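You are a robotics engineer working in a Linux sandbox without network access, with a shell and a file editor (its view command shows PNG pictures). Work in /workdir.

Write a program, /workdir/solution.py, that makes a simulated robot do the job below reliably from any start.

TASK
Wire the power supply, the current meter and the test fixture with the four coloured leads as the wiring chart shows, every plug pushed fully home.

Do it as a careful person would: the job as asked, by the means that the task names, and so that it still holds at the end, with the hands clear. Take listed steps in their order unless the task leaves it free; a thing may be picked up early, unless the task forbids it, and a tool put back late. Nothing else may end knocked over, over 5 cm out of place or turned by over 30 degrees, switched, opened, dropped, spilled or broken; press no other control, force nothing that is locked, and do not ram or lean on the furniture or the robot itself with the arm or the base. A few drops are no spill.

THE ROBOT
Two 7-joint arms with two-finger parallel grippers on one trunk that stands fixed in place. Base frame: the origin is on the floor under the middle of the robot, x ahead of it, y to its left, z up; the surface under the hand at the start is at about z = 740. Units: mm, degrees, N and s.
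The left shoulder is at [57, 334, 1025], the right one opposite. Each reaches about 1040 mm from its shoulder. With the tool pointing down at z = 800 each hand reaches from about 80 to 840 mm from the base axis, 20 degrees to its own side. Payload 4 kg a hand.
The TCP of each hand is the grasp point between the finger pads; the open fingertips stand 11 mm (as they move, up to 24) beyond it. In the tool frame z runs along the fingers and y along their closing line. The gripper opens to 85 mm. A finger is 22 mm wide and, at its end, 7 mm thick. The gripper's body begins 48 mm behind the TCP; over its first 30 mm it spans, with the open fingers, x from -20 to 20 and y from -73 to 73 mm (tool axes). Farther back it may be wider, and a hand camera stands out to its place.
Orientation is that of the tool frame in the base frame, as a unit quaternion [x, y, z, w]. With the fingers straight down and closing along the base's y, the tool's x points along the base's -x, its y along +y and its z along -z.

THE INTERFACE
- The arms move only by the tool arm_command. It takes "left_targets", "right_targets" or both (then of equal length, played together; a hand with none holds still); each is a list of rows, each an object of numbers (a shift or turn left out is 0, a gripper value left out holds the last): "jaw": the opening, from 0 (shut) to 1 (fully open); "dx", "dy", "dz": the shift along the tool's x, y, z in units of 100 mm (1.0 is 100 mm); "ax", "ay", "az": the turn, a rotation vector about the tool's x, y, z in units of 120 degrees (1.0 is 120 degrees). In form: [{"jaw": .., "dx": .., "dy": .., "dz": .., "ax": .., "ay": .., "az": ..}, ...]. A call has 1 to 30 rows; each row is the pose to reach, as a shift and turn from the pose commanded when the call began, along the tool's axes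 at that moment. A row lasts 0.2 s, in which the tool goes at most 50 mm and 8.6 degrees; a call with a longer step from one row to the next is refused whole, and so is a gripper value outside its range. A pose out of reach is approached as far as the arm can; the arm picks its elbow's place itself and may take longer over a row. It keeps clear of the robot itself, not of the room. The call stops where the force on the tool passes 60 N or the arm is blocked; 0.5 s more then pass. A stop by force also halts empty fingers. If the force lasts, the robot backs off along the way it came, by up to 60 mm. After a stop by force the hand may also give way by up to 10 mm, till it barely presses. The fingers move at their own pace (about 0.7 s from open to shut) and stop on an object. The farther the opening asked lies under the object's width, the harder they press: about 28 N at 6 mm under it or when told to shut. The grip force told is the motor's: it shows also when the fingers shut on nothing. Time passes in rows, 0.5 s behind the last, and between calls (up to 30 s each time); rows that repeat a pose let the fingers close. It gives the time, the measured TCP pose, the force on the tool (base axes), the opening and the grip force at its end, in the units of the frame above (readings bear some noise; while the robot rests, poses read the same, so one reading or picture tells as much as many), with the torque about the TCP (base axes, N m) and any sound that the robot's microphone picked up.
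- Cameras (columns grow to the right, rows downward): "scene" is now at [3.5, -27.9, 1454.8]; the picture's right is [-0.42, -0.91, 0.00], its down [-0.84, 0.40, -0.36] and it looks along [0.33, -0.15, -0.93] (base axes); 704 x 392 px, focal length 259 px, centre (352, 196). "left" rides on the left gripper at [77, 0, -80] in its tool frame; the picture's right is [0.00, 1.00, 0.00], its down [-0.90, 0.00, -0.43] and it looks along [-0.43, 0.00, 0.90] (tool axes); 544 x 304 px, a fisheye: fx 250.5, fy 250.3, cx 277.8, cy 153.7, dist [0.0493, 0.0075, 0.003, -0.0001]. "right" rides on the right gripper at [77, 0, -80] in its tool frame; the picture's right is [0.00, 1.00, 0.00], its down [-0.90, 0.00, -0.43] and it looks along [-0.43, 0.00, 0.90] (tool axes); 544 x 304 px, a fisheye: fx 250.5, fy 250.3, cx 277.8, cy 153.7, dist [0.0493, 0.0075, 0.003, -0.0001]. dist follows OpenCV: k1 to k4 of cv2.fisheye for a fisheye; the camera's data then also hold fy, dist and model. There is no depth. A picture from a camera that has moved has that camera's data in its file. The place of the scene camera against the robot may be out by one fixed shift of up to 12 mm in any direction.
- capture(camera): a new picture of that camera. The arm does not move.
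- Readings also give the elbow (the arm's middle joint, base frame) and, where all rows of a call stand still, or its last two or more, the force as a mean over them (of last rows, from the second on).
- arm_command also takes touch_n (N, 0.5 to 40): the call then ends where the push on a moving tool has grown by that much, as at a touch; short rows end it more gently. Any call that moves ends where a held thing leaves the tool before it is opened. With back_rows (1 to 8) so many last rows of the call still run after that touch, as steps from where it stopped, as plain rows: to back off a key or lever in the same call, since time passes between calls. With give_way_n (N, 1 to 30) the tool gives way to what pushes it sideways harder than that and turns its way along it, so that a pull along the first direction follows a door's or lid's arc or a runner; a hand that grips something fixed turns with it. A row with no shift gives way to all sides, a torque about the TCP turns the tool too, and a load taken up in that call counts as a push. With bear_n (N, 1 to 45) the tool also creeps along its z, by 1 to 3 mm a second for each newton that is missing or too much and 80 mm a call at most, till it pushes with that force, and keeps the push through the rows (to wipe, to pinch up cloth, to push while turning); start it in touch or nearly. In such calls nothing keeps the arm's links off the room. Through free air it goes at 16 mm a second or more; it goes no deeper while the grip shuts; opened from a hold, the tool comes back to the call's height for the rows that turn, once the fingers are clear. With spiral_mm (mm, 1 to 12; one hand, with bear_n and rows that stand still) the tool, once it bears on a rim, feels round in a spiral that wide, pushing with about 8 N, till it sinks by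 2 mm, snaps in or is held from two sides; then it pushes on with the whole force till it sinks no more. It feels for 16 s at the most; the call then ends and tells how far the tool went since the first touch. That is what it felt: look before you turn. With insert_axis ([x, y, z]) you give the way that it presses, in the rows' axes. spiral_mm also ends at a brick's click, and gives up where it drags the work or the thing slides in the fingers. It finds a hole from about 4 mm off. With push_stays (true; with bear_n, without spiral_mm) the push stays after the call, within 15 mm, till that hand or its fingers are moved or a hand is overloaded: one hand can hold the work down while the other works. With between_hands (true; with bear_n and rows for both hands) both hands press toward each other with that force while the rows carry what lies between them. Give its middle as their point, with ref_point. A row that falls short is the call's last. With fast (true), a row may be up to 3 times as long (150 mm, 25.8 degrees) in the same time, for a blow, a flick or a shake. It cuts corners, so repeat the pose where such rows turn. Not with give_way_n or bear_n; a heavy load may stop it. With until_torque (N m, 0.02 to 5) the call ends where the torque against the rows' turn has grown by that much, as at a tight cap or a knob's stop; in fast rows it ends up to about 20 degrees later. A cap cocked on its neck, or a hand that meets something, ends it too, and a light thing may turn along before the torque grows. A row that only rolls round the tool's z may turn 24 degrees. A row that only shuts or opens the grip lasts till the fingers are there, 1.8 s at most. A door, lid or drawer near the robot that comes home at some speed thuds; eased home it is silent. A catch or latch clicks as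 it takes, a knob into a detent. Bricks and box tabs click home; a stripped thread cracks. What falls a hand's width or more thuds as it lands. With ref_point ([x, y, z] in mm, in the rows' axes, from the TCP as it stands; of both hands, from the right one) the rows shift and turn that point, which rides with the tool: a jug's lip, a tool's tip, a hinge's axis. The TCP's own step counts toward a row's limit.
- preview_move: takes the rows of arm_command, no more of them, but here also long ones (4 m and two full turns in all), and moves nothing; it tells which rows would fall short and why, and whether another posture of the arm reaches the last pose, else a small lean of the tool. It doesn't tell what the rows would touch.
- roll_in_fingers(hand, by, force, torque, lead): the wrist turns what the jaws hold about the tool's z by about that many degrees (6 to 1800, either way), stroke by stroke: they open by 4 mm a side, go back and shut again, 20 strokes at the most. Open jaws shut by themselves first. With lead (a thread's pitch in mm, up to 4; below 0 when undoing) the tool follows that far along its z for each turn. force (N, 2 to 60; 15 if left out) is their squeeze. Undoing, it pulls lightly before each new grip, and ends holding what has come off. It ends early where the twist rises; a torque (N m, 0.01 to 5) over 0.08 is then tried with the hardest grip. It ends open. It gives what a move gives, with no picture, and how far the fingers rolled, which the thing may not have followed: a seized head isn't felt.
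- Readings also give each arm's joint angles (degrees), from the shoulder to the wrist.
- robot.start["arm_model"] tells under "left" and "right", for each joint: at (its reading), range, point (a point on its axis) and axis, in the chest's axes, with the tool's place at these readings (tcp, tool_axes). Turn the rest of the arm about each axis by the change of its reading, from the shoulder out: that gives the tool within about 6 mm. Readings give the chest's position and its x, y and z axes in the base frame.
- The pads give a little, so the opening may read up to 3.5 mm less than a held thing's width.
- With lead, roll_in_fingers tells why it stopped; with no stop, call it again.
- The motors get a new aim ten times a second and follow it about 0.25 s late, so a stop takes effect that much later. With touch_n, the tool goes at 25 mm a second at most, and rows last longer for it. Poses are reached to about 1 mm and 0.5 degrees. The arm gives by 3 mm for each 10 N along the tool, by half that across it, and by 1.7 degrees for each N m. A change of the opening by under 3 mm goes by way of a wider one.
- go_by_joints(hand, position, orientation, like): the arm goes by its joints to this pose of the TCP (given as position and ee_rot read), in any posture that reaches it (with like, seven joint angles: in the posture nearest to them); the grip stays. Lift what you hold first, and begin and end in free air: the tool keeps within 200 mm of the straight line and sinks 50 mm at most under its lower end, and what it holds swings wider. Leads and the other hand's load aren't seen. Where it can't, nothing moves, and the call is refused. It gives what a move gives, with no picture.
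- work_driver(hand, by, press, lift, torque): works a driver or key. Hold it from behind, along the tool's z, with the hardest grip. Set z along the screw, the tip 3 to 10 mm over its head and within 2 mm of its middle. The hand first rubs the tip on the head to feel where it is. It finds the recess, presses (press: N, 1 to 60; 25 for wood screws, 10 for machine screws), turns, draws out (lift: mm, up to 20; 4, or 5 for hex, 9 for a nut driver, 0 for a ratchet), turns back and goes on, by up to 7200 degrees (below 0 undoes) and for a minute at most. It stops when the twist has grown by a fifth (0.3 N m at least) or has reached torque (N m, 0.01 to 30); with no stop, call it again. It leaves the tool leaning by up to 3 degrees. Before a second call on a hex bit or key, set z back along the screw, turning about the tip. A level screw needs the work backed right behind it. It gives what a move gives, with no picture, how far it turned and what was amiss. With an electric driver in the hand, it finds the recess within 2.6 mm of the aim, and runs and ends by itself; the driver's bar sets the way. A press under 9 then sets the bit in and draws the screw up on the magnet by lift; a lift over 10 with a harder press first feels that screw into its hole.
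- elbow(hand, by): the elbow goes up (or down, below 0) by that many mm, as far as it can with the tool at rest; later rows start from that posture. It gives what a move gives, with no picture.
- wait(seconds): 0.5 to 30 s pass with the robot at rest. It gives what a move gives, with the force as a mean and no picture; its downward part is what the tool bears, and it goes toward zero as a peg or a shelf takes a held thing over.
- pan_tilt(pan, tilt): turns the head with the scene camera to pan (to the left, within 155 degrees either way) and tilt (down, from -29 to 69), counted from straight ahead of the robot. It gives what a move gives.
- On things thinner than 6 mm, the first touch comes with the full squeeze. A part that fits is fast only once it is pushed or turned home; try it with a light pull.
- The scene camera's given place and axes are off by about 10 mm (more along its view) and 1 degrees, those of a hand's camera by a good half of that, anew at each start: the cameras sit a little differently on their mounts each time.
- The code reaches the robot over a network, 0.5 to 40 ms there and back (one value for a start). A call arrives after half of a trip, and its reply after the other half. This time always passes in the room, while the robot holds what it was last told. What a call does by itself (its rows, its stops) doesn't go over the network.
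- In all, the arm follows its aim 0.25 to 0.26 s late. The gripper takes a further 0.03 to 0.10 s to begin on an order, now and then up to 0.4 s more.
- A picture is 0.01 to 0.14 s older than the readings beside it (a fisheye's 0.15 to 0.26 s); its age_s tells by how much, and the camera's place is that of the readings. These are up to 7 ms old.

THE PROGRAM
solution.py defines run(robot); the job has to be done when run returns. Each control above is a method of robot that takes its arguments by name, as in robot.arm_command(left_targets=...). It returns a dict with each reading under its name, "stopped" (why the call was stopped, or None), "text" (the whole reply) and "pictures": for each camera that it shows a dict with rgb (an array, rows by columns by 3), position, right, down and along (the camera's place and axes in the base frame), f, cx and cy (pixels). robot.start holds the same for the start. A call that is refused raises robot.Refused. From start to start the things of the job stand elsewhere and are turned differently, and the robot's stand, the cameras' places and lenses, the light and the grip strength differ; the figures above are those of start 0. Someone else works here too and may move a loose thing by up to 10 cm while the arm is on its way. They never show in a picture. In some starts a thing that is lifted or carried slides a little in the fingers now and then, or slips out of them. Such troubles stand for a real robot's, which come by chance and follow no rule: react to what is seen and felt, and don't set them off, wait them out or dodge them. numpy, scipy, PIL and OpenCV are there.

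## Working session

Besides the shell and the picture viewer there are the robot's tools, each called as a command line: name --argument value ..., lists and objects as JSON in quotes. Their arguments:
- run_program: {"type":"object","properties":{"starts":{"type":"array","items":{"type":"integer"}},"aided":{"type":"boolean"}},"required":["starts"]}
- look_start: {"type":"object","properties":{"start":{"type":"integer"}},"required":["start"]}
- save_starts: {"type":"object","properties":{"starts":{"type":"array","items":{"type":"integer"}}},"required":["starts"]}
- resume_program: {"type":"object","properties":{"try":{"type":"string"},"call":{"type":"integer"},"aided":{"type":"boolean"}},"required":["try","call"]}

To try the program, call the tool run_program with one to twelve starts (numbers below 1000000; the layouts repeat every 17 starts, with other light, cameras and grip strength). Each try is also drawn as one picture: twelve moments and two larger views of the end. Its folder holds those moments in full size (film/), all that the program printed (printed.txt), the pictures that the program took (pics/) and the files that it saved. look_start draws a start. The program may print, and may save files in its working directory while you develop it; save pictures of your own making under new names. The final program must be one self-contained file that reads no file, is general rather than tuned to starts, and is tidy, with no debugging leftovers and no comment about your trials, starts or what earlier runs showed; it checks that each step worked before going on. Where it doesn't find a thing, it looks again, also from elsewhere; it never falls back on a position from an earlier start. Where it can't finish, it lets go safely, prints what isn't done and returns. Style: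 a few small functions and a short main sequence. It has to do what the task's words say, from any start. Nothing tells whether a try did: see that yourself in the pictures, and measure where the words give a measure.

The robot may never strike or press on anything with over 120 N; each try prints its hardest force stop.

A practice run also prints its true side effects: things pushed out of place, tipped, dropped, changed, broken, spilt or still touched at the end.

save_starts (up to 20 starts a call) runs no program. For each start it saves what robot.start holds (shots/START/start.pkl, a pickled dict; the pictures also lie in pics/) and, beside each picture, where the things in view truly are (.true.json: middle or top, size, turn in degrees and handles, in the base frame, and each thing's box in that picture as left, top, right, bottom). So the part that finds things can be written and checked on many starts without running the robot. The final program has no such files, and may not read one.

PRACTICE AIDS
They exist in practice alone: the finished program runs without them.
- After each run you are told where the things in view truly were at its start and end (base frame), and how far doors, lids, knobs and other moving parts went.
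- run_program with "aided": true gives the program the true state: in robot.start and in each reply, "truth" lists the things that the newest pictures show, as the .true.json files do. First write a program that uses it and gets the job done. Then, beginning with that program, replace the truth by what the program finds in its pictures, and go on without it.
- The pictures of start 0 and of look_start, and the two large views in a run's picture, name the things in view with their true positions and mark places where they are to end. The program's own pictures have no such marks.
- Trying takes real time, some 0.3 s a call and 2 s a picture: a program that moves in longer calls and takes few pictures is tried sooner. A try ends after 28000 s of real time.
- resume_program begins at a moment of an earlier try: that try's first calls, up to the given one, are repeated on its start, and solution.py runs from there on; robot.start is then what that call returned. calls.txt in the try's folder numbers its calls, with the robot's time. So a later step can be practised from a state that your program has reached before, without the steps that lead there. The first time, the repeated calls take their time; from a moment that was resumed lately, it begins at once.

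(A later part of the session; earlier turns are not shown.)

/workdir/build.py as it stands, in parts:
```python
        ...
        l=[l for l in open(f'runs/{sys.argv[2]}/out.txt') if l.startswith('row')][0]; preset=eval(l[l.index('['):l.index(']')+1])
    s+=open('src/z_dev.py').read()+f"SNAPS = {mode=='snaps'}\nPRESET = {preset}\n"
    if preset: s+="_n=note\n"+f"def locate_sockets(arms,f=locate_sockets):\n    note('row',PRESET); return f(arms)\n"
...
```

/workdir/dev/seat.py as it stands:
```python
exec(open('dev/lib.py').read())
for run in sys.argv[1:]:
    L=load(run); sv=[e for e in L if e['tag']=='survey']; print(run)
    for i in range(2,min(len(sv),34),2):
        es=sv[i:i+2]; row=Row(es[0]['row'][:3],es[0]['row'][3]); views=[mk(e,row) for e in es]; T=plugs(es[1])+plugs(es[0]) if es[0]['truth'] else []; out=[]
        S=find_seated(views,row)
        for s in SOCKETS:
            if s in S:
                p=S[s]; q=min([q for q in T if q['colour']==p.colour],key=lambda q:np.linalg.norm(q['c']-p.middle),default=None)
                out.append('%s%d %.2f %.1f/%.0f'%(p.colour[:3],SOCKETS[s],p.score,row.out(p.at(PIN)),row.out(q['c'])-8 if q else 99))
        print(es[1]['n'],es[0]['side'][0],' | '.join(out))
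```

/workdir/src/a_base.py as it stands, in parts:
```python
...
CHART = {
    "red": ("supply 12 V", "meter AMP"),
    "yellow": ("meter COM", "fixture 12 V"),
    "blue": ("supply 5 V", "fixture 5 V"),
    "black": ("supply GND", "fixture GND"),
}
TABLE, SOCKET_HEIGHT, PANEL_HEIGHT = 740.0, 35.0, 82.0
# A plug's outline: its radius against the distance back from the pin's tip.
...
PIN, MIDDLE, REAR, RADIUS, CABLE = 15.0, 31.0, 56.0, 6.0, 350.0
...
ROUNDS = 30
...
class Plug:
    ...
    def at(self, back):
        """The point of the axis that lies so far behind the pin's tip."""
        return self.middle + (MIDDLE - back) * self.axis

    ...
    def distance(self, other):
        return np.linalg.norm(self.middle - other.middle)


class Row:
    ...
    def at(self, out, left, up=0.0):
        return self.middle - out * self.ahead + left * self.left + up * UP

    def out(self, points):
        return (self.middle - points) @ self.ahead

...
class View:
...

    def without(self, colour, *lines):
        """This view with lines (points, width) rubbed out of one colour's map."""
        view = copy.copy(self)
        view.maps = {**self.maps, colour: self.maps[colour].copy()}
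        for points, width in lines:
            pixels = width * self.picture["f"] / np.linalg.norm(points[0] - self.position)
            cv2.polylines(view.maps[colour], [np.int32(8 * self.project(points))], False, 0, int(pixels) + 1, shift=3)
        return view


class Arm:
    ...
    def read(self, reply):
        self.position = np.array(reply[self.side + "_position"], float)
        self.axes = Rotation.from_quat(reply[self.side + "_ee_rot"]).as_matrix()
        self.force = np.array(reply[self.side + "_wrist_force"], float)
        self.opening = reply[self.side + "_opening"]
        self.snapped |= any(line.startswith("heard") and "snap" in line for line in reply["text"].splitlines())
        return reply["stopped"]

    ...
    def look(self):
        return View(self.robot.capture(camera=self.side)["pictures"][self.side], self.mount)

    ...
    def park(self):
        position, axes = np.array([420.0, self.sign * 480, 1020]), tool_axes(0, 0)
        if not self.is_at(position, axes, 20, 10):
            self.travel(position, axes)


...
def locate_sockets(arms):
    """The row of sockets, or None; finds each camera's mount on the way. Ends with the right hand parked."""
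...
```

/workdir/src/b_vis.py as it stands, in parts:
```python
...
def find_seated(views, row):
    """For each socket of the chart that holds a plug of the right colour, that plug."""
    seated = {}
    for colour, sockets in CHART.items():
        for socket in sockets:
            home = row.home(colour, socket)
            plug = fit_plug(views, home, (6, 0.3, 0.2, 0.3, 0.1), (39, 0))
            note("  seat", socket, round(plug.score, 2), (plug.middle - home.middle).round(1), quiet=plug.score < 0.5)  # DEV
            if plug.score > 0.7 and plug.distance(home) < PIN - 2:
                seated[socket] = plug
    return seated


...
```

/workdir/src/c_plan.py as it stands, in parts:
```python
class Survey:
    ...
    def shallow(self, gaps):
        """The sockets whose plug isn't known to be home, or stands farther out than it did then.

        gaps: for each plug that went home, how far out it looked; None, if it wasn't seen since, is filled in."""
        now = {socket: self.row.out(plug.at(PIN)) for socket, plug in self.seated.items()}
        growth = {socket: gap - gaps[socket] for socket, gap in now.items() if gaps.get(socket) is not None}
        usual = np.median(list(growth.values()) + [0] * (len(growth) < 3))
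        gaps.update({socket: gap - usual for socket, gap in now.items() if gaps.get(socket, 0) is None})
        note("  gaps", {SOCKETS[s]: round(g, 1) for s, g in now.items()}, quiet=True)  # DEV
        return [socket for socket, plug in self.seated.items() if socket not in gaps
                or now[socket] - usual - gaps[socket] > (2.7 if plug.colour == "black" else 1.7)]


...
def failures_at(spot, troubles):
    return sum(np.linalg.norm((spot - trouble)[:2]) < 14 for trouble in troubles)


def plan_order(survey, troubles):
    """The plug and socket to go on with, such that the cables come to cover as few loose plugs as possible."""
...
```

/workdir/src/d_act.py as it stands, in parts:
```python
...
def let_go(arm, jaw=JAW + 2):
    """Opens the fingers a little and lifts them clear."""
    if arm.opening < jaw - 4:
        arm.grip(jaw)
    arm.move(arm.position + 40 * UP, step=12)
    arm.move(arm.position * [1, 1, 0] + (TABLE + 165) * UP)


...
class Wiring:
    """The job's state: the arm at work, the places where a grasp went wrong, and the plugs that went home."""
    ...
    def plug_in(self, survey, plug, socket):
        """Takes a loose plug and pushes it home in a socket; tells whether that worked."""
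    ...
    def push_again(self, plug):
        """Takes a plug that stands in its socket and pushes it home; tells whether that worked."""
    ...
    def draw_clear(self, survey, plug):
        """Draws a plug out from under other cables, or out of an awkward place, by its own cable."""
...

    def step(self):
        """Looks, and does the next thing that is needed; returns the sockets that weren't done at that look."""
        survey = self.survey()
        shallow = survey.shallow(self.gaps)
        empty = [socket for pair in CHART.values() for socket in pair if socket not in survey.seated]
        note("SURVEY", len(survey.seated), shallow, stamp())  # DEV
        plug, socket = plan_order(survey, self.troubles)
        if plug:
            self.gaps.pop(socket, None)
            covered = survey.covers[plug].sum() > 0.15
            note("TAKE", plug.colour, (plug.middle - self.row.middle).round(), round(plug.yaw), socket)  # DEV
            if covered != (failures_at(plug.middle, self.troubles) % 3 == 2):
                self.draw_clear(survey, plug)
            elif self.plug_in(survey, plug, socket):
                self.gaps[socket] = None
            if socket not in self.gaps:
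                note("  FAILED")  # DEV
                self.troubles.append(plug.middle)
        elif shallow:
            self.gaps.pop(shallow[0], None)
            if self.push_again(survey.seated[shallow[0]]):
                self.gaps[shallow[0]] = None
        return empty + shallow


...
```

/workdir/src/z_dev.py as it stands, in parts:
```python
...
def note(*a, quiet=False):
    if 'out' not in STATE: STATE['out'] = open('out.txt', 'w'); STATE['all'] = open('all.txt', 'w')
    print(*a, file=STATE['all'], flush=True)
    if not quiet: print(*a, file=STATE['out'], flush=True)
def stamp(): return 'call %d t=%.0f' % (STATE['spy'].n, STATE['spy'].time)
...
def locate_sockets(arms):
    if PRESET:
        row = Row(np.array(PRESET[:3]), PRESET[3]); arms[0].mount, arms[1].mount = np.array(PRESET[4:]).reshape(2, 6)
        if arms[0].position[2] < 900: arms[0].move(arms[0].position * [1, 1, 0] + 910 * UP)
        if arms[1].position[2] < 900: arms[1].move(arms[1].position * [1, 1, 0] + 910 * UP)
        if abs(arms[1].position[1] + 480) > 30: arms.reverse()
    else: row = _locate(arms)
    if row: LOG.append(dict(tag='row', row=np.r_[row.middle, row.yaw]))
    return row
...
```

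```bash
cd /workdir && python3 - <<'E'
import re
def sub(f,a,b):
    s=open(f).read(); assert s.count(a)==1,(f,a,s.count(a)); open(f,'w').write(s.replace(a,b))
sub('src/a_base.py','''    def without(self, colour, *lines):''','''    def shadeless(self):
        """This view with black rated against what lies just left and right of it, which leaves shadows out."""
        view, high, span = copy.copy(self), self.rgb.max(2), np.ones((1, 17), np.uint8)
        around = cv2.morphologyEx(high, cv2.MORPH_CLOSE, span)
        darker = (around - high) / np.maximum(around - cv2.erode(high, span), 0.3 * around + 1)
        view.maps = {**self.maps, "black": self.maps["black"] * np.clip(1.2 * darker - 0.1, 0, 1)}
        return view

    def without(self, colour, *lines):''')
sub('src/b_vis.py','''    seated = {}
''','''    seated, views = {}, [view.shadeless() for view in views]
''')
sub('src/b_vis.py','plug.score > 0.7 and plug.distance(home) < PIN - 2:','plug.score > 0.7 and -4 < row.out(plug.at(PIN)) < PIN - 2:')
sub('src/c_plan.py','''        """The sockets whose plug isn't known to be home, or stands farther out than it did then.

        gaps: for each plug that went home, how far out it looked; None, if it wasn't seen since, is filled in."""''','''        """The sockets whose plug wasn't felt to go home, or stands out farther than it should.

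        gaps: how far out each plug that went home should look; a None is filled in with what is seen now."""''')
sub('src/c_plan.py','''        return [socket for socket, plug in self.seated.items() if socket not in gaps
                or now[socket] - usual - gaps[socket] > (2.7 if plug.colour == "black" else 1.7)]''','''        return [socket for socket, gap in now.items() if socket not in gaps or gap - usual - gaps[socket] > 1.6]''')
s=open('src/d_act.py').read(); i=s.index('    def step(self):')
s=s[:i]+'''    def step(self, survey, shallow):
        """Does the next thing that a survey shows to be needed."""
        plug, socket = plan_order(survey, self.troubles)
        if plug:
            self.gaps.pop(socket, None)
            covered = survey.covers[plug].sum() > 0.15
            note("TAKE", plug.colour, (plug.middle - self.row.middle).round(), round(plug.yaw), socket)  # DEV
            if covered != (failures_at(plug.middle, self.troubles) % 3 == 2):
                self.draw_clear(survey, plug)
            elif self.plug_in(survey, plug, socket):
                self.gaps[socket] = 0.0
            if socket not in self.gaps:
                note("  FAILED")  # DEV
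                self.troubles.append(plug.middle)
        elif shallow:
            self.gaps.pop(shallow[0], None)
            if self.push_again(survey.seated[shallow[0]]):
                self.gaps[shallow[0]] = None

    def finish(self):
        """Looks and acts in turn; returns the sockets that aren't done at the last look."""
        for rounds_left in range(ROUNDS, -1, -1):
            survey = self.survey()
            shallow = survey.shallow(self.gaps)
            missing = [socket for socket in WIRED if socket in shallow or socket not in survey.seated]
            note("SURVEY", len(survey.seated), shallow, stamp())  # DEV
            if not missing or not rounds_left:
                return missing
            try:
                self.step(survey, shallow)
            except self.arm.robot.Refused:
                note("REFUSED STEP")  # DEV
                let_go(self.arm)


def run(robot):
    arms = [Arm(robot, "left"), Arm(robot, "right")]
    row = locate_sockets(arms)
    missing = Wiring(arms, row).finish() if row else WIRED
    for arm in arms:
        arm.park()
    if missing:
        print("Not done: no plug is known to be home in " + ", ".join(missing) + ".")
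    else:
        print("All four leads are plugged in as the chart shows.")
'''
open('src/d_act.py','w').write(s)
sub('src/a_base.py','TABLE, SOCKET_HEIGHT, PANEL','WIRED = [socket for pair in CHART.values() for socket in pair]\nTABLE, SOCKET_HEIGHT, PANEL')
sub('src/z_dev.py',"arms[0].mount, arms[1].mount = np","arms[1].mount, arms[0].mount = np")
E
python3 build.py dev && python3 dev/seat.py 007_start5 | tail -3
```

```text
903 lines
209 l red164 0.94 0.2/-0 | blu130 0.94 0.1/-0 | bla96 0.96 0.1/-1 | red34 0.96 0.1/-1 | yel0 0.95 0.4/-1 | bla-130 0.95 0.1/-1 | yel-164 0.95 0.2/-1
232 r red164 0.95 -1.1/-0 | blu130 0.94 -1.1/-0 | bla96 0.98 -0.4/-1 | red34 0.96 -1.0/-1 | yel0 0.95 -0.7/-1 | blu-96 0.94 -0.8/-1 | bla-130 0.97 -1.4/-1 | yel-164 0.95 -0.7/-1
246 r red164 0.95 -1.1/-0 | blu130 0.95 -1.1/-0 | bla96 0.98 -0.6/-1 | red34 0.96 -0.9/-1 | yel0 0.94 -0.9/-1 | blu-96 0.95 -0.7/-1 | bla-130 0.92 -0.5/-1 | yel-164 0.94 -0.9/-1
```

run_program --starts '[17,20,21,23,24,26,27,28,29,30,31,33]'

```text
start 17: the program ran to its end; ended at 489 s after 305 calls; force stops 0; side effects: none; picture: runs/008_start17/film.png
truly, at the start (base frame, mm): blue lead middle [294.0, 209.0, 742.0]; blue plug middle [423.0, 216.0, 746.0], turned -104.0 degrees; blue plug middle [403.0, 140.0, 746.0], turned -104.0 degrees; red lead middle [324.0, 88.0, 742.0]; red plug middle [453.0, 102.0, 746.0], turned -101.0 degrees; red plug middle [437.0, 26.0, 746.0], turned -101.0 degrees; black lead middle [246.0, 11.0, 742.0]; black plug middle [373.0, -9.0, 746.0], turned -116.0 degrees; black plug middle [339.0, -79.0, 746.0], turned -116.0 degrees; yellow lead middle [327.0, -172.0, 742.0]; yellow plug middle [402.0, -68.0, 746.0], turned -53.0 degrees;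 yellow plug middle [449.0, -130.0, 746.0], turned -53.0 degrees; flash module middle [404.0, 340.0, 767.0], turned -90.0 degrees; large heat sink middle [505.0, 335.0, 755.0], turned -90.0 degrees; thumb nut middle [344.0, 310.0, 764.0], turned -90.0 degrees; clock cell middle [358.0, 366.0, 758.0], turned -90.0 degrees
truly, at the end (base frame, mm): blue lead middle [395.0, 38.0, 771.0]; blue plug middle [497.0, -83.0, 776.0], turned -90.0 degrees; blue plug middle [497.0, 143.0, 776.0], turned -90.0 degrees; red lead middle [395.0, 107.0, 759.0]; red plug middle [497.0, 47.0, 776.0], turned -90.0 degrees; red plug middle [497.0, 177.0, 776.0], turned -90.0 degrees; black lead middle [389.0, -6.0, 760.0]; black plug middle [497.0, 109.0, 776.0], turned -90.0 degrees; black plug middle [497.0, -117.0, 776.0], turned -90.0 degrees; yellow lead middle [381.0, -70.0, 758.0]; yellow plug middle [497.0, 13.0, 776.0], turned -90.0 degrees; yellow plug middle [497.0, -151.0, 776.0], turned -90.0 degrees; mainboard middle [435.0, 515.0, 762.0], turned -90.0 degrees; brown mailer left back ear middle [446.0, -457.0, 741.0], turned to 0.0 degrees (shut 90.0, open 0.0); brown mailer left outer wall middle [364.0, -447.0, 741.0], turned to -0.0 degrees (shut 90.0, open 0.0); flash module middle [404.0, 340.0, 767.0], turned -90.0 degrees
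truly, parts that move: brown mailer left inner wall turns from 90 (shut) to 0 (open) degrees: 0 at the start, 0 to 0 on the way, 0 at the end; brown mailer left back ear turns from 90 (shut) to 0 (open) degrees: 0 at the start, 0 to 0 on the way, 0 at the end; brown mailer left outer wall turns from 90 (shut) to 0 (open) degrees: -0 at the start, -0 to -0 on the way, -0 at the end; brown mailer left wall top turns from 90 (shut) to 0 (open) degrees: 0 at the start, 0 to 0 on the way, 0 at the end; brown mailer back wall turns from 90 (shut) to 0 (open) degrees: -0 at the start, -0 to -0 on the way, -0 at the end
All four leads are plugged in as the chart shows.

start 20: the program ran to its end; ended at 683 s after 398 calls; force stops 0; side effects: none; picture: runs/008_start20/film.png
truly, at the start (base frame, mm): blue lead middle [329.0, 331.0, 742.0]; blue plug middle [458.0, 334.0, 746.0], turned -106.0 degrees; blue plug middle [436.0, 259.0, 746.0], turned -106.0 degrees; red lead middle [272.0, 138.0, 742.0]; red plug middle [382.0, 206.0, 746.0], turned -76.0 degrees; red plug middle [401.0, 130.0, 746.0], turned -76.0 degrees; black lead middle [307.0, 21.0, 742.0]; black plug middle [419.0, 86.0, 746.0], turned -77.0 degrees; black plug middle [436.0, 9.0, 746.0], turned -77.0 degrees; yellow lead middle [342.0, -95.0, 742.0]; yellow plug middle [463.0, -52.0, 746.0], turned -88.0 degrees; yellow plug middle [466.0, -130.0, 746.0], turned -88.0 degrees; flash module middle [404.0, 440.0, 767.0], turned -90.0 degrees; large heat sink middle [505.0, 435.0, 755.0], turned -90.0 degrees; thumb nut middle [344.0, 410.0, 764.0], turned -90.0 degrees; clock cell middle [358.0, 466.0, 758.0], turned -90.0 degrees
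truly, at the end (base frame, mm): blue lead middle [404.0, 134.0, 766.0]; blue plug middle [497.0, 17.0, 776.0], turned -90.0 degrees; blue plug middle [497.0, 243.0, 776.0], turned -90.0 degrees; red lead middle [380.0, 196.0, 759.0]; red plug middle [497.0, 277.0, 776.0], turned -90.0 degrees; red plug middle [497.0, 147.0, 776.0], turned -90.0 degrees; black lead middle [351.0, 35.0, 753.0]; black plug middle [442.0, 102.0, 746.0], turned -87.0 degrees; black plug middle [497.0, -17.0, 776.0], turned -90.0 degrees; yellow lead middle [398.0, 23.0, 763.0]; yellow plug middle [497.0, -51.0, 776.0], turned -90.0 degrees; yellow plug middle [497.0, 113.0, 776.0], turned -90.0 degrees; flash module middle [404.0, 440.0, 767.0], turned -90.0 degrees; thumb nut middle [344.0, 410.0, 764.0], turned -90.0 degrees; clock cell middle [358.0, 466.0, 758.0], turned -90.0 degrees; brown mailer back wall middle [447.0, -465.0, 741.0], turned to -0.0 degrees (shut 90.0, open 0.0)
truly, parts that move: brown mailer back wall turns from 90 (shut) to 0 (open) degrees: -0 at the start, -0 to -0 on the way, -0 at the end; brown mailer right back ear turns from 90 (shut) to 0 (open) degrees: 0 at the start, 0 to 0 on the way, 0 at the end; brown mailer lid turns from 90 (shut) to 0 (open) degrees: 0 at the start, 0 to 0 on the way, 0 at the end; brown mailer left inner wall turns from 90 (shut) to 0 (open) degrees: 0 at the start, 0 to 0 on the way, 0 at the end
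Not done: no plug is known to be home in supply GND.

start 21: the program ran to its end; ended at 360 s after 222 calls; force stops 0; side effects: none; picture: runs/008_start21/film.png
truly, at the start (base frame, mm): blue lead middle [336.0, 140.0, 742.0]; blue plug middle [465.0, 134.0, 746.0], turned -110.0 degrees; blue plug middle [438.0, 61.0, 746.0], turned -110.0 degrees; red lead middle [385.0, -2.0, 742.0]; red plug middle [501.0, 62.0, 746.0], turned -84.0 degrees; red plug middle [509.0, -15.0, 746.0], turned -84.0 degrees; black lead middle [323.0, -207.0, 742.0]; black plug middle [413.0, -116.0, 746.0], turned -65.0 degrees; black plug middle [451.0, -184.0, 746.0], turned -63.0 degrees; yellow lead middle [316.0, -253.0, 744.0]; yellow plug middle [445.0, -255.0, 746.0], turned -100.0 degrees; yellow plug middle [426.0, -311.0, 746.0], turned -102.0 degrees; thumb nut middle [394.0, 210.0, 764.0], turned -90.0 degrees; thumb nut middle [348.0, 210.0, 764.0], turned -90.0 degrees; flash module middle [454.0, 240.0, 767.0], turned -90.0 degrees; clock cell middle [408.0, 266.0, 758.0], turned -90.0 degrees
truly, at the end (base frame, mm): blue lead middle [449.0, -68.0, 767.0]; blue plug middle [548.0, -183.0, 776.0], turned -90.0 degrees; blue plug middle [547.0, 43.0, 776.0], turned -90.0 degrees; red lead middle [443.0, 11.0, 758.0]; red plug middle [547.0, -53.0, 776.0], turned -90.0 degrees; red plug middle [547.0, 77.0, 776.0], turned -90.0 degrees; black lead middle [439.0, -104.0, 759.0]; black plug middle [547.0, 9.0, 776.0], turned -90.0 degrees; black plug middle [548.0, -217.0, 776.0], turned -90.0 degrees; yellow lead middle [452.0, -167.0, 761.0]; yellow plug middle [547.0, -251.0, 776.0], turned -90.0 degrees; yellow plug middle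 [547.0, -87.0, 776.0], turned -90.0 degrees; brown mailer left inner wall middle [414.0, -482.0, 741.0], turned to 0.0 degrees (shut 90.0, open 0.0); brown mailer left wall top middle [414.0, -514.0, 741.0], turned to 0.0 degrees (shut 90.0, open 0.0); brown mailer left outer wall middle [414.0, -547.0, 741.0], turned to -0.0 degrees (shut 90.0, open 0.0); mainboard middle [485.0, 415.0, 762.0], turned -90.0 degrees
truly, parts that move: brown mailer left inner wall turns from 90 (shut) to 0 (open) degrees: 0 at the start, 0 to 0 on the way, 0 at the end; brown mailer left wall top turns from 90 (shut) to 0 (open) degrees: 0 at the start, 0 to 0 on the way, 0 at the end; brown mailer left outer wall turns from 90 (shut) to 0 (open) degrees: -0 at the start, -0 to -0 on the way, -0 at the end
All four leads are plugged in as the chart shows.

start 23: the program ran to its end; ended at 364 s after 237 calls; force stops 0; side effects: none; picture: runs/008_start23/film.png
truly, at the start (base frame, mm): blue lead middle [365.0, 216.0, 742.0]; blue plug middle [494.0, 215.0, 746.0], turned -108.0 degrees; blue plug middle [470.0, 141.0, 746.0], turned -108.0 degrees; red lead middle [350.0, 43.0, 742.0]; red plug middle [468.0, 95.0, 746.0], turned -83.0 degrees; red plug middle [476.0, 18.0, 746.0], turned -84.0 degrees; black lead middle [368.0, -52.0, 742.0]; black plug middle [490.0, -13.0, 746.0], turned -90.0 degrees; black plug middle [491.0, -91.0, 746.0], turned -90.0 degrees; yellow lead middle [392.0, -207.0, 742.0]; yellow plug middle [511.0, -158.0, 746.0], turned -86.0 degrees; yellow plug middle [517.0, -236.0, 746.0], turned -86.0 degrees; remote middle [550.0, -287.0, 748.0], turned -4.0 degrees; flash module middle [454.0, 340.0, 767.0],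 turned -90.0 degrees; thumb nut middle [394.0, 310.0, 764.0], turned -90.0 degrees; cartridge middle [540.0, -380.0, 748.0], turned -86.0 degrees
truly, at the end (base frame, mm): blue lead middle [451.0, 32.0, 767.0]; blue plug middle [547.0, -83.0, 776.0], turned -90.0 degrees; blue plug middle [547.0, 143.0, 776.0], turned -90.0 degrees; red lead middle [450.0, 83.0, 758.0]; red plug middle [547.0, 47.0, 776.0], turned -90.0 degrees; red plug middle [547.0, 177.0, 776.0], turned -90.0 degrees; black lead middle [463.0, 6.0, 764.0]; black plug middle [547.0, -117.0, 776.0], turned -90.0 degrees; black plug middle [547.0, 109.0, 776.0], turned -90.0 degrees; yellow lead middle [448.0, -71.0, 765.0]; yellow plug middle [547.0, -151.0, 776.0], turned -90.0 degrees; yellow plug middle [547.0, 13.0, 776.0], turned -90.0 degrees; brown mailer left outer wall middle [414.0, -447.0, 741.0], turned to -0.0 degrees (shut 90.0, open 0.0); mainboard middle [485.0, 515.0, 762.0], turned -90.0 degrees; clock cell middle [408.0, 366.0, 758.0], turned -90.0 degrees; brown mailer left wall top middle [414.0, -414.0, 741.0], turned to 0.0 degrees (shut 90.0, open 0.0)
truly, parts that move: brown mailer left inner wall turns from 90 (shut) to 0 (open) degrees: 0 at the start, 0 to 0 on the way, 0 at the end; brown mailer left outer wall turns from 90 (shut) to 0 (open) degrees: -0 at the start, -0 to -0 on the way, -0 at the end; brown mailer left wall top turns from 90 (shut) to 0 (open) degrees: 0 at the start, 0 to 0 on the way, 0 at the end; brown mailer left back ear turns from 90 (shut) to 0 (open) degrees: 0 at the start, 0 to 0 on the way, 0 at the end
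All four leads are plugged in as the chart shows.

start 24: the program ran to its end; ended at 354 s after 225 calls; force stops 0; side effects: none; picture: runs/008_start24/film.png
truly, at the start (base frame, mm): blue lead middle [363.0, 235.0, 742.0]; blue plug middle [492.0, 239.0, 746.0], turned -109.0 degrees; blue plug middle [467.0, 165.0, 746.0], turned -109.0 degrees; red lead middle [353.0, 109.0, 742.0]; red plug middle [482.0, 118.0, 746.0], turned -104.0 degrees; red plug middle [464.0, 42.0, 746.0], turned -104.0 degrees; black lead middle [314.0, -94.0, 743.0]; black plug middle [410.0, -7.0, 746.0], turned -65.0 degrees; black plug middle [442.0, -78.0, 746.0], turned -65.0 degrees; yellow lead middle [367.0, -132.0, 743.0]; yellow plug middle [494.0, -151.0, 746.0], turned -116.0 degrees; yellow plug middle [460.0, -221.0, 746.0], turned -116.0 degrees; remote middle [550.0, -287.0, 748.0], turned -4.0 degrees; cartridge middle [540.0, -380.0, 748.0], turned -86.0 degrees; dongle middle [625.0, -367.0, 748.0], turned -95.0 degrees; brown mailer left inner wall middle [414.0, -382.0, 741.0], turned to 0.0 degrees (shut 90.0, open 0.0)
truly, at the end (base frame, mm): blue lead middle [447.0, 40.0, 772.0]; blue plug middle [547.0, -83.0, 776.0], turned -90.0 degrees; blue plug middle [547.0, 143.0, 776.0], turned -90.0 degrees; red lead middle [444.0, 108.0, 757.0]; red plug middle [547.0, 47.0, 776.0], turned -90.0 degrees; red plug middle [547.0, 177.0, 776.0], turned -90.0 degrees; black lead middle [439.0, -5.0, 758.0]; black plug middle [547.0, 109.0, 776.0], turned -90.0 degrees; black plug middle [547.0, -117.0, 776.0], turned -90.0 degrees; yellow lead middle [453.0, -62.0, 762.0]; yellow plug middle [547.0, -151.0, 776.0], turned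 -90.0 degrees; yellow plug middle [547.0, 13.0, 776.0], turned -90.0 degrees; brown mailer left outer wall middle [414.0, -447.0, 741.0], turned to -0.0 degrees (shut 90.0, open 0.0); mainboard middle [485.0, 515.0, 762.0], turned -90.0 degrees; clock cell middle [408.0, 366.0, 758.0], turned -90.0 degrees; brown mailer left wall top middle [414.0, -414.0, 741.0], turned to 0.0 degrees (shut 90.0, open 0.0)
truly, parts that move: brown mailer left inner wall turns from 90 (shut) to 0 (open) degrees: 0 at the start, 0 to 0 on the way, 0 at the end; brown mailer left outer wall turns from 90 (shut) to 0 (open) degrees: -0 at the start, -0 to -0 on the way, -0 at the end; brown mailer left wall top turns from 90 (shut) to 0 (open) degrees: 0 at the start, 0 to 0 on the way, 0 at the end; brown mailer left back ear turns from 90 (shut) to 0 (open) degrees: 0 at the start, 0 to 0 on the way, 0 at the end
All four leads are plugged in as the chart shows.

start 26: the program ran to its end; ended at 360 s after 226 calls; force stops 0; side effects: none; picture: runs/008_start26/film.png
truly, at the start (base frame, mm): blue lead middle [281.0, 145.0, 742.0]; blue plug middle [380.0, 226.0, 746.0], turned -66.0 degrees; blue plug middle [412.0, 155.0, 746.0], turned -70.0 degrees; red lead middle [255.0, 121.0, 745.0]; red plug middle [377.0, 175.0, 746.0], turned -83.0 degrees; red plug middle [376.0, 102.0, 746.0], turned -75.0 degrees; black lead middle [323.0, 50.0, 742.0]; black plug middle [454.0, 45.0, 746.0], turned -105.0 degrees; black plug middle [424.0, -27.0, 746.0], turned -111.0 degrees; yellow lead middle [256.0, -151.0, 742.0]; yellow plug middle [340.0, -52.0, 746.0], turned -58.0 degrees; yellow plug middle [381.0, -118.0, 746.0], turned -58.0 degrees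; remote middle [500.0, -287.0, 748.0], turned -4.0 degrees; large heat sink middle [505.0, 335.0, 755.0], turned -90.0 degrees; flash module middle [404.0, 340.0, 767.0], turned -90.0 degrees; wiring chart middle [733.0, -73.0, 873.0], turned -87.0 degrees
truly, at the end (base frame, mm): blue lead middle [402.0, 29.0, 768.0]; blue plug middle [497.0, -83.0, 776.0], turned -90.0 degrees; blue plug middle [497.0, 143.0, 776.0], turned -90.0 degrees; red lead middle [393.0, 111.0, 760.0]; red plug middle [497.0, 47.0, 776.0], turned -90.0 degrees; red plug middle [497.0, 177.0, 776.0], turned -90.0 degrees; black lead middle [411.0, -1.0, 762.0]; black plug middle [497.0, -117.0, 776.0], turned -90.0 degrees; black plug middle [497.0, 109.0, 776.0], turned -90.0 degrees; yellow lead middle [401.0, -72.0, 758.0]; yellow plug middle [497.0, -151.0, 776.0], turned -90.0 degrees; yellow plug middle [497.0, 13.0, 776.0], turned -90.0 degrees; mainboard middle [435.0, 515.0, 762.0], turned -90.0 degrees; brown mailer left back ear middle [446.0, -456.0, 741.0], turned to 0.0 degrees (shut 90.0, open 0.0); brown mailer left outer wall middle [364.0, -447.0, 741.0], turned to -0.0 degrees (shut 90.0, open 0.0); flash module middle [404.0, 340.0, 767.0], turned -90.0 degrees
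truly, parts that move: brown mailer left inner wall turns from 90 (shut) to 0 (open) degrees: 0 at the start, 0 to 0 on the way, 0 at the end; brown mailer left back ear turns from 90 (shut) to 0 (open) degrees: 0 at the start, 0 to 0 on the way, 0 at the end; brown mailer left outer wall turns from 90 (shut) to 0 (open) degrees: -0 at the start, -0 to -0 on the way, -0 at the end; brown mailer left wall top turns from 90 (shut) to 0 (open) degrees: 0 at the start, 0 to 0 on the way, 0 at the end; brown mailer back wall turns from 90 (shut) to 0 (open) degrees: -0 at the start, -0 to -0 on the way, -0 at the end
All four leads are plugged in as the chart shows.

start 27: the program ran to its end; ended at 394 s after 232 calls; force stops 0; side effects: none; picture: runs/008_start27/film.png
truly, at the start (base frame, mm): blue lead middle [391.0, 108.0, 742.0]; blue plug middle [519.0, 121.0, 746.0], turned -102.0 degrees; blue plug middle [503.0, 45.0, 746.0], turned -102.0 degrees; red lead middle [428.0, 66.0, 743.0]; red plug middle [556.0, 84.0, 746.0], turned -100.0 degrees; red plug middle [542.0, 7.0, 746.0], turned -100.0 degrees; black lead middle [347.0, -122.0, 742.0]; black plug middle [453.0, -50.0, 746.0], turned -73.0 degrees; black plug middle [476.0, -124.0, 746.0], turned -73.0 degrees; yellow lead middle [438.0, -254.0, 742.0]; yellow plug middle [560.0, -213.0, 746.0], turned -89.0 degrees; yellow plug middle [562.0, -291.0, 746.0], turned -89.0 degrees; remote middle [600.0, -387.0, 748.0], turned -4.0 degrees; brown mailer left inner wall middle [464.0, -482.0, 741.0], turned to 0.0 degrees (shut 90.0, open 0.0); thumb nut middle [444.0, 210.0, 764.0], turned -90.0 degrees; thumb nut middle [398.0, 210.0, 764.0], turned -90.0 degrees
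truly, at the end (base frame, mm): blue lead middle [489.0, -63.0, 761.0]; blue plug middle [597.0, 43.0, 776.0], turned -90.0 degrees; blue plug middle [598.0, -183.0, 776.0], turned -90.0 degrees; red lead middle [484.0, -8.0, 758.0]; red plug middle [597.0, 77.0, 776.0], turned -90.0 degrees; red plug middle [597.0, -53.0, 776.0], turned -90.0 degrees; black lead middle [498.0, -96.0, 768.0]; black plug middle [598.0, -217.0, 776.0], turned -90.0 degrees; black plug middle [597.0, 9.0, 776.0], turned -89.0 degrees; yellow lead middle [499.0, -170.0, 765.0]; yellow plug middle [598.0, -251.0, 776.0], turned -90.0 degrees; yellow plug middle [598.0, -87.0, 776.0], turned -90.0 degrees; brown mailer left inner wall middle [464.0, -482.0, 741.0], turned to 0.0 degrees (shut 90.0, open 0.0); brown mailer left wall top middle [464.0, -514.0, 741.0], turned to 0.0 degrees (shut 90.0, open 0.0); brown mailer left outer wall middle [464.0, -547.0, 741.0], turned to -0.0 degrees (shut 90.0, open 0.0); brown mailer left front ear middle [383.0, -556.0, 741.0], turned to -0.0 degrees (shut 90.0, open 0.0)
truly, parts that move: brown mailer left inner wall turns from 90 (shut) to 0 (open) degrees: 0 at the start, 0 to 0 on the way, 0 at the end; brown mailer left wall top turns from 90 (shut) to 0 (open) degrees: 0 at the start, 0 to 0 on the way, 0 at the end; brown mailer left outer wall turns from 90 (shut) to 0 (open) degrees: -0 at the start, -0 to -0 on the way, -0 at the end; brown mailer left front ear turns from 90 (shut) to 0 (open) degrees: -0 at the start, -0 to -0 on the way, -0 at the end
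All four leads are plugged in as the chart shows.

start 28: the program ran to its end; ended at 460 s after 291 calls; force stops 0; side effects: none; picture: runs/008_start28/film.png
truly, at the start (base frame, mm): blue lead middle [287.0, 235.0, 742.0]; blue plug middle [415.0, 254.0, 746.0], turned -99.0 degrees; blue plug middle [403.0, 177.0, 746.0], turned -99.0 degrees; red lead middle [329.0, 46.0, 742.0]; red plug middle [443.0, 108.0, 746.0], turned -78.0 degrees; red plug middle [457.0, 31.0, 746.0], turned -79.0 degrees; black lead middle [248.0, 65.0, 744.0]; black plug middle [377.0, 59.0, 746.0], turned -111.0 degrees; black plug middle [351.0, -12.0, 746.0], turned -110.0 degrees; yellow lead middle [331.0, -207.0, 742.0]; yellow plug middle [436.0, -132.0, 746.0], turned -72.0 degrees; yellow plug middle [460.0, -206.0, 746.0], turned -72.0 degrees; remote middle [500.0, -287.0, 748.0], turned -4.0 degrees; dongle middle [575.0, -367.0, 748.0], turned -95.0 degrees; cartridge middle [490.0, -380.0, 748.0], turned -86.0 degrees; thumb nut middle [344.0, 310.0, 764.0], turned -90.0 degrees
truly, at the end (base frame, mm): blue lead middle [394.0, 38.0, 772.0]; blue plug middle [497.0, -83.0, 776.0], turned -90.0 degrees; blue plug middle [497.0, 143.0, 776.0], turned -90.0 degrees; red lead middle [394.0, 109.0, 759.0]; red plug middle [497.0, 47.0, 776.0], turned -90.0 degrees; red plug middle [497.0, 177.0, 776.0], turned -90.0 degrees; black lead middle [413.0, -1.0, 762.0]; black plug middle [497.0, -117.0, 776.0], turned -90.0 degrees; black plug middle [497.0, 109.0, 776.0], turned -90.0 degrees; yellow lead middle [400.0, -73.0, 760.0]; yellow plug middle [497.0, -151.0, 776.0], turned -90.0 degrees; yellow plug middle [497.0, 13.0,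 776.0], turned -90.0 degrees; mainboard middle [435.0, 515.0, 762.0], turned -90.0 degrees; brown mailer left back ear middle [446.0, -457.0, 741.0], turned to 0.0 degrees (shut 90.0, open 0.0); brown mailer left outer wall middle [364.0, -447.0, 741.0], turned to -0.0 degrees (shut 90.0, open 0.0); flash module middle [404.0, 340.0, 767.0], turned -90.0 degrees
truly, parts that move: brown mailer left inner wall turns from 90 (shut) to 0 (open) degrees: 0 at the start, 0 to 0 on the way, 0 at the end; brown mailer left back ear turns from 90 (shut) to 0 (open) degrees: 0 at the start, 0 to 0 on the way, 0 at the end; brown mailer left outer wall turns from 90 (shut) to 0 (open) degrees: -0 at the start, -0 to -0 on the way, -0 at the end; brown mailer left wall top turns from 90 (shut) to 0 (open) degrees: 0 at the start, 0 to 0 on the way, 0 at the end; brown mailer back wall turns from 90 (shut) to 0 (open) degrees: -0 at the start, -0 to -0 on the way, -0 at the end
All four leads are plugged in as the chart shows.

start 29: the program ran to its end; ended at 29 s after 17 calls; force stops 0; side effects: none; picture: runs/008_start29/film.png
truly, at the start (base frame, mm): blue lead middle [330.0, 210.0, 742.0]; blue plug middle [459.0, 216.0, 746.0], turned -105.0 degrees; blue plug middle [439.0, 141.0, 746.0], turned -105.0 degrees; red lead middle [335.0, 65.0, 742.0]; red plug middle [459.0, 101.0, 746.0], turned -91.0 degrees; red plug middle [457.0, 23.0, 746.0], turned -91.0 degrees; black lead middle [246.0, -91.0, 742.0]; black plug middle [349.0, -12.0, 746.0], turned -70.0 degrees; black plug middle [375.0, -86.0, 746.0], turned -70.0 degrees; yellow lead middle [252.0, -198.0, 742.0]; yellow plug middle [372.0, -151.0, 746.0], turned -86.0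 degrees; yellow plug middle [377.0, -229.0, 746.0], turned -86.0 degrees; remote middle [500.0, -287.0, 748.0], turned -4.0 degrees; thumb nut middle [344.0, 310.0, 764.0], turned -90.0 degrees; flash module middle [404.0, 340.0, 767.0], turned -90.0 degrees; thumb nut middle [298.0, 310.0, 764.0], turned -90.0 degrees
truly, at the end (base frame, mm): blue lead middle [330.0, 210.0, 742.0]; blue plug middle [459.0, 216.0, 746.0], turned -105.0 degrees; blue plug middle [439.0, 141.0, 746.0], turned -105.0 degrees; red lead middle [335.0, 65.0, 742.0]; red plug middle [459.0, 101.0, 746.0], turned -91.0 degrees; red plug middle [457.0, 23.0, 746.0], turned -91.0 degrees; black lead middle [246.0, -91.0, 742.0]; black plug middle [349.0, -12.0, 746.0], turned -70.0 degrees; black plug middle [375.0, -86.0, 746.0], turned -70.0 degrees; yellow lead middle [252.0, -198.0, 742.0]; yellow plug middle [372.0, -151.0, 746.0], turned -86.0 degrees; yellow plug middle [377.0, -229.0, 746.0], turned -86.0 degrees; mainboard middle [435.0, 515.0, 762.0], turned -90.0 degrees; brown mailer left back ear middle [446.0, -457.0, 741.0], turned to 0.0 degrees (shut 90.0, open 0.0); brown mailer left outer wall middle [364.0, -447.0, 741.0], turned to -0.0 degrees (shut 90.0, open 0.0); flash module middle [404.0, 340.0, 767.0], turned -90.0 degrees
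truly, parts that move: brown mailer left back ear turns from 90 (shut) to 0 (open) degrees: 0 at the start, 0 to 0 on the way, 0 at the end; brown mailer left outer wall turns from 90 (shut) to 0 (open) degrees: -0 at the start, -0 to -0 on the way, -0 at the end
Not done: no plug is known to be home in supply 12 V, meter AMP, meter COM, fixture 12 V, supply 5 V, fixture 5 V, supply GND, fixture GND.

start 30: the program ran to its end; ended at 826 s after 467 calls; force stops 0; side effects: none; picture: runs/008_start30/film.png
truly, at the start (base frame, mm): blue lead middle [335.0, 158.0, 743.0]; blue plug middle [427.0, 259.0, 746.0], turned -53.0 degrees; blue plug middle [452.0, 186.0, 746.0], turned -57.0 degrees; red lead middle [322.0, 83.0, 744.0]; red plug middle [458.0, 103.0, 746.0], turned -96.0 degrees; red plug middle [429.0, 37.0, 746.0], turned -90.0 degrees; black lead middle [306.0, -97.0, 746.0]; black plug middle [400.0, -13.0, 746.0], turned -65.0 degrees; black plug middle [433.0, -83.0, 746.0], turned -65.0 degrees; yellow lead middle [235.0, -119.0, 742.0]; yellow plug middle [363.0, -135.0, 746.0], turned -115.0 degrees; yellow plug middle [330.0, -206.0, 746.0], turned -115.0 degrees; remote middle [500.0, -287.0, 748.0], turned -4.0 degrees; flash module middle [404.0, 340.0, 767.0], turned -90.0 degrees; thumb nut middle [344.0, 310.0, 764.0], turned -90.0 degrees; large heat sink middle [505.0, 335.0, 755.0], turned -90.0 degrees
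truly, at the end (base frame, mm): blue lead middle [396.0, 37.0, 772.0]; blue plug middle [497.0, -83.0, 776.0], turned -90.0 degrees; blue plug middle [497.0, 143.0, 776.0], turned -90.0 degrees; red lead middle [395.0, 104.0, 759.0]; red plug middle [497.0, 47.0, 776.0], turned -90.0 degrees; red plug middle [497.0, 177.0, 776.0], turned -90.0 degrees; black lead middle [454.0, -40.0, 777.0]; black plug middle [497.0, 109.0, 776.0], turned -90.0 degrees; black plug middle [497.0, -117.0, 776.0], turned -90.0 degrees; yellow lead middle [404.0, -60.0, 764.0]; yellow plug middle [497.0, -151.0, 776.0], turned -90.0 degrees; yellow plug middle [497.0, 13.0, 776.0], turned -90.0 degrees; mainboard middle [435.0, 515.0, 762.0], turned -90.0 degrees; brown mailer left back ear middle [446.0, -457.0, 741.0], turned to 0.0 degrees (shut 90.0, open 0.0); brown mailer left outer wall middle [364.0, -447.0, 741.0], turned to -0.0 degrees (shut 90.0, open 0.0); flash module middle [404.0, 340.0, 767.0], turned -90.0 degrees
truly, parts that move: brown mailer left inner wall turns from 90 (shut) to 0 (open) degrees: 0 at the start, 0 to 0 on the way, 0 at the end; brown mailer left back ear turns from 90 (shut) to 0 (open) degrees: 0 at the start, 0 to 0 on the way, 0 at the end; brown mailer left outer wall turns from 90 (shut) to 0 (open) degrees: -0 at the start, -0 to -0 on the way, -0 at the end; brown mailer left wall top turns from 90 (shut) to 0 (open) degrees: 0 at the start, 0 to 0 on the way, 0 at the end; brown mailer back wall turns from 90 (shut) to 0 (open) degrees: -0 at the start, -0 to -0 on the way, -0 at the end
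Not done: no plug is known to be home in fixture GND.

start 31: the program ran to its end; ended at 387 s after 242 calls; force stops 0; side effects: none; picture: runs/008_start31/film.png
truly, at the start (base frame, mm): blue lead middle [296.0, 181.0, 742.0]; blue plug middle [421.0, 214.0, 746.0], turned -93.0 degrees; blue plug middle [417.0, 136.0, 746.0], turned -93.0 degrees; red lead middle [302.0, 73.0, 742.0]; red plug middle [430.0, 95.0, 746.0], turned -98.0 degrees; red plug middle [419.0, 17.0, 746.0], turned -98.0 degrees; black lead middle [318.0, -52.0, 742.0]; black plug middle [440.0, -13.0, 746.0], turned -90.0 degrees; black plug middle [440.0, -91.0, 746.0], turned -90.0 degrees; yellow lead middle [324.0, -193.0, 742.0]; yellow plug middle [443.0, -144.0, 746.0], turned -85.0 degrees; yellow plug middle [450.0, -222.0, 746.0], turned -85.0 degrees; remote middle [500.0, -287.0, 748.0], turned -4.0 degrees; thumb nut middle [344.0, 310.0, 764.0], turned -90.0 degrees; flash module middle [404.0, 340.0, 767.0], turned -90.0 degrees; thumb nut middle [298.0, 310.0, 764.0], turned -90.0 degrees
truly, at the end (base frame, mm): blue lead middle [396.0, 38.0, 772.0]; blue plug middle [497.0, -83.0, 776.0], turned -90.0 degrees; blue plug middle [497.0, 143.0, 776.0], turned -90.0 degrees; red lead middle [395.0, 106.0, 759.0]; red plug middle [497.0, 47.0, 776.0], turned -90.0 degrees; red plug middle [497.0, 177.0, 776.0], turned -90.0 degrees; black lead middle [399.0, -5.0, 768.0]; black plug middle [497.0, -117.0, 776.0], turned -90.0 degrees; black plug middle [497.0, 109.0, 776.0], turned -90.0 degrees; yellow lead middle [399.0, -73.0, 760.0]; yellow plug middle [497.0, -151.0, 776.0], turned -90.0 degrees; yellow plug middle [497.0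, 13.0, 776.0], turned -90.0 degrees; mainboard middle [435.0, 515.0, 762.0], turned -90.0 degrees; brown mailer left back ear middle [446.0, -457.0, 741.0], turned to 0.0 degrees (shut 90.0, open 0.0); brown mailer left outer wall middle [364.0, -447.0, 741.0], turned to -0.0 degrees (shut 90.0, open 0.0); flash module middle [404.0, 340.0, 767.0], turned -90.0 degrees
truly, parts that move: brown mailer left inner wall turns from 90 (shut) to 0 (open) degrees: 0 at the start, 0 to 0 on the way, 0 at the end; brown mailer left back ear turns from 90 (shut) to 0 (open) degrees: 0 at the start, 0 to 0 on the way, 0 at the end; brown mailer left outer wall turns from 90 (shut) to 0 (open) degrees: -0 at the start, -0 to -0 on the way, -0 at the end; brown mailer left wall top turns from 90 (shut) to 0 (open) degrees: 0 at the start, 0 to 0 on the way, 0 at the end; brown mailer back wall turns from 90 (shut) to 0 (open) degrees: -0 at the start, -0 to -0 on the way, -0 at the end
All four leads are plugged in as the chart shows.

start 33: the program ran to its end; ended at 506 s after 340 calls; force stops 0; side effects: none; picture: runs/008_start33/film.png
truly, at the start (base frame, mm): blue lead middle [379.0, 161.0, 742.0]; blue plug middle [486.0, 233.0, 746.0], turned -74.0 degrees; blue plug middle [508.0, 158.0, 746.0], turned -74.0 degrees; red lead middle [428.0, 22.0, 742.0]; red plug middle [530.0, 101.0, 746.0], turned -70.0 degrees; red plug middle [558.0, 28.0, 746.0], turned -70.0 degrees; black lead middle [351.0, 3.0, 743.0]; black plug middle [476.0, 43.0, 746.0], turned -87.0 degrees; black plug middle [472.0, -32.0, 746.0], turned -88.0 degrees; yellow lead middle [377.0, -165.0, 742.0]; yellow plug middle [506.0, -164.0, 746.0], turned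 -107.0 degrees; yellow plug middle [483.0, -239.0, 746.0], turned -107.0 degrees; thumb nut middle [444.0, 310.0, 764.0], turned -90.0 degrees; flash module middle [504.0, 340.0, 767.0], turned -90.0 degrees; thumb nut middle [398.0, 310.0, 764.0], turned -90.0 degrees; clock cell middle [458.0, 366.0, 758.0], turned -90.0 degrees
truly, at the end (base frame, mm): blue lead middle [511.0, 42.0, 770.0]; blue plug middle [597.0, -83.0, 776.0], turned -91.0 degrees; blue plug middle [597.0, 143.0, 776.0], turned -90.0 degrees; red lead middle [496.0, 103.0, 758.0]; red plug middle [597.0, 47.0, 776.0], turned -90.0 degrees; red plug middle [597.0, 177.0, 776.0], turned -90.0 degrees; black lead middle [535.0, 9.0, 784.0]; black plug middle [597.0, -117.0, 776.0], turned -90.0 degrees; black plug middle [597.0, 109.0, 776.0], turned -90.0 degrees; yellow lead middle [482.0, -66.0, 756.0]; yellow plug middle [597.0, 13.0, 776.0], turned -90.0 degrees; yellow plug middle [597.0, -151.0, 776.0], turned -90.0 degrees; brown mailer left front ear middle [382.0, -457.0, 741.0], turned to -0.0 degrees (shut 90.0, open 0.0); brown mailer left outer wall middle [464.0, -447.0, 741.0], turned to -0.0 degrees (shut 90.0, open 0.0); processor middle [406.0, 364.0, 761.0], turned -90.0 degrees; clock cell middle [458.0, 366.0, 758.0], turned -90.0 degrees
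truly, parts that move: brown mailer left front ear turns from 90 (shut) to 0 (open) degrees: -0 at the start, -0 to -0 on the way, -0 at the end; brown mailer left outer wall turns from 90 (shut) to 0 (open) degrees: -0 at the start, -0 to -0 on the way, -0 at the end; brown mailer left wall top turns from 90 (shut) to 0 (open) degrees: 0 at the start, 0 to 0 on the way, 0 at the end; brown mailer front wall turns from 90 (shut) to 0 (open) degrees: 0 at the start, 0 to 0 on the way, 0 at the end; brown mailer left inner wall turns from 90 (shut) to 0 (open) degrees: 0 at the start, 0 to 0 on the way, 0 at the end
All four leads are plugged in as the chart shows.
```

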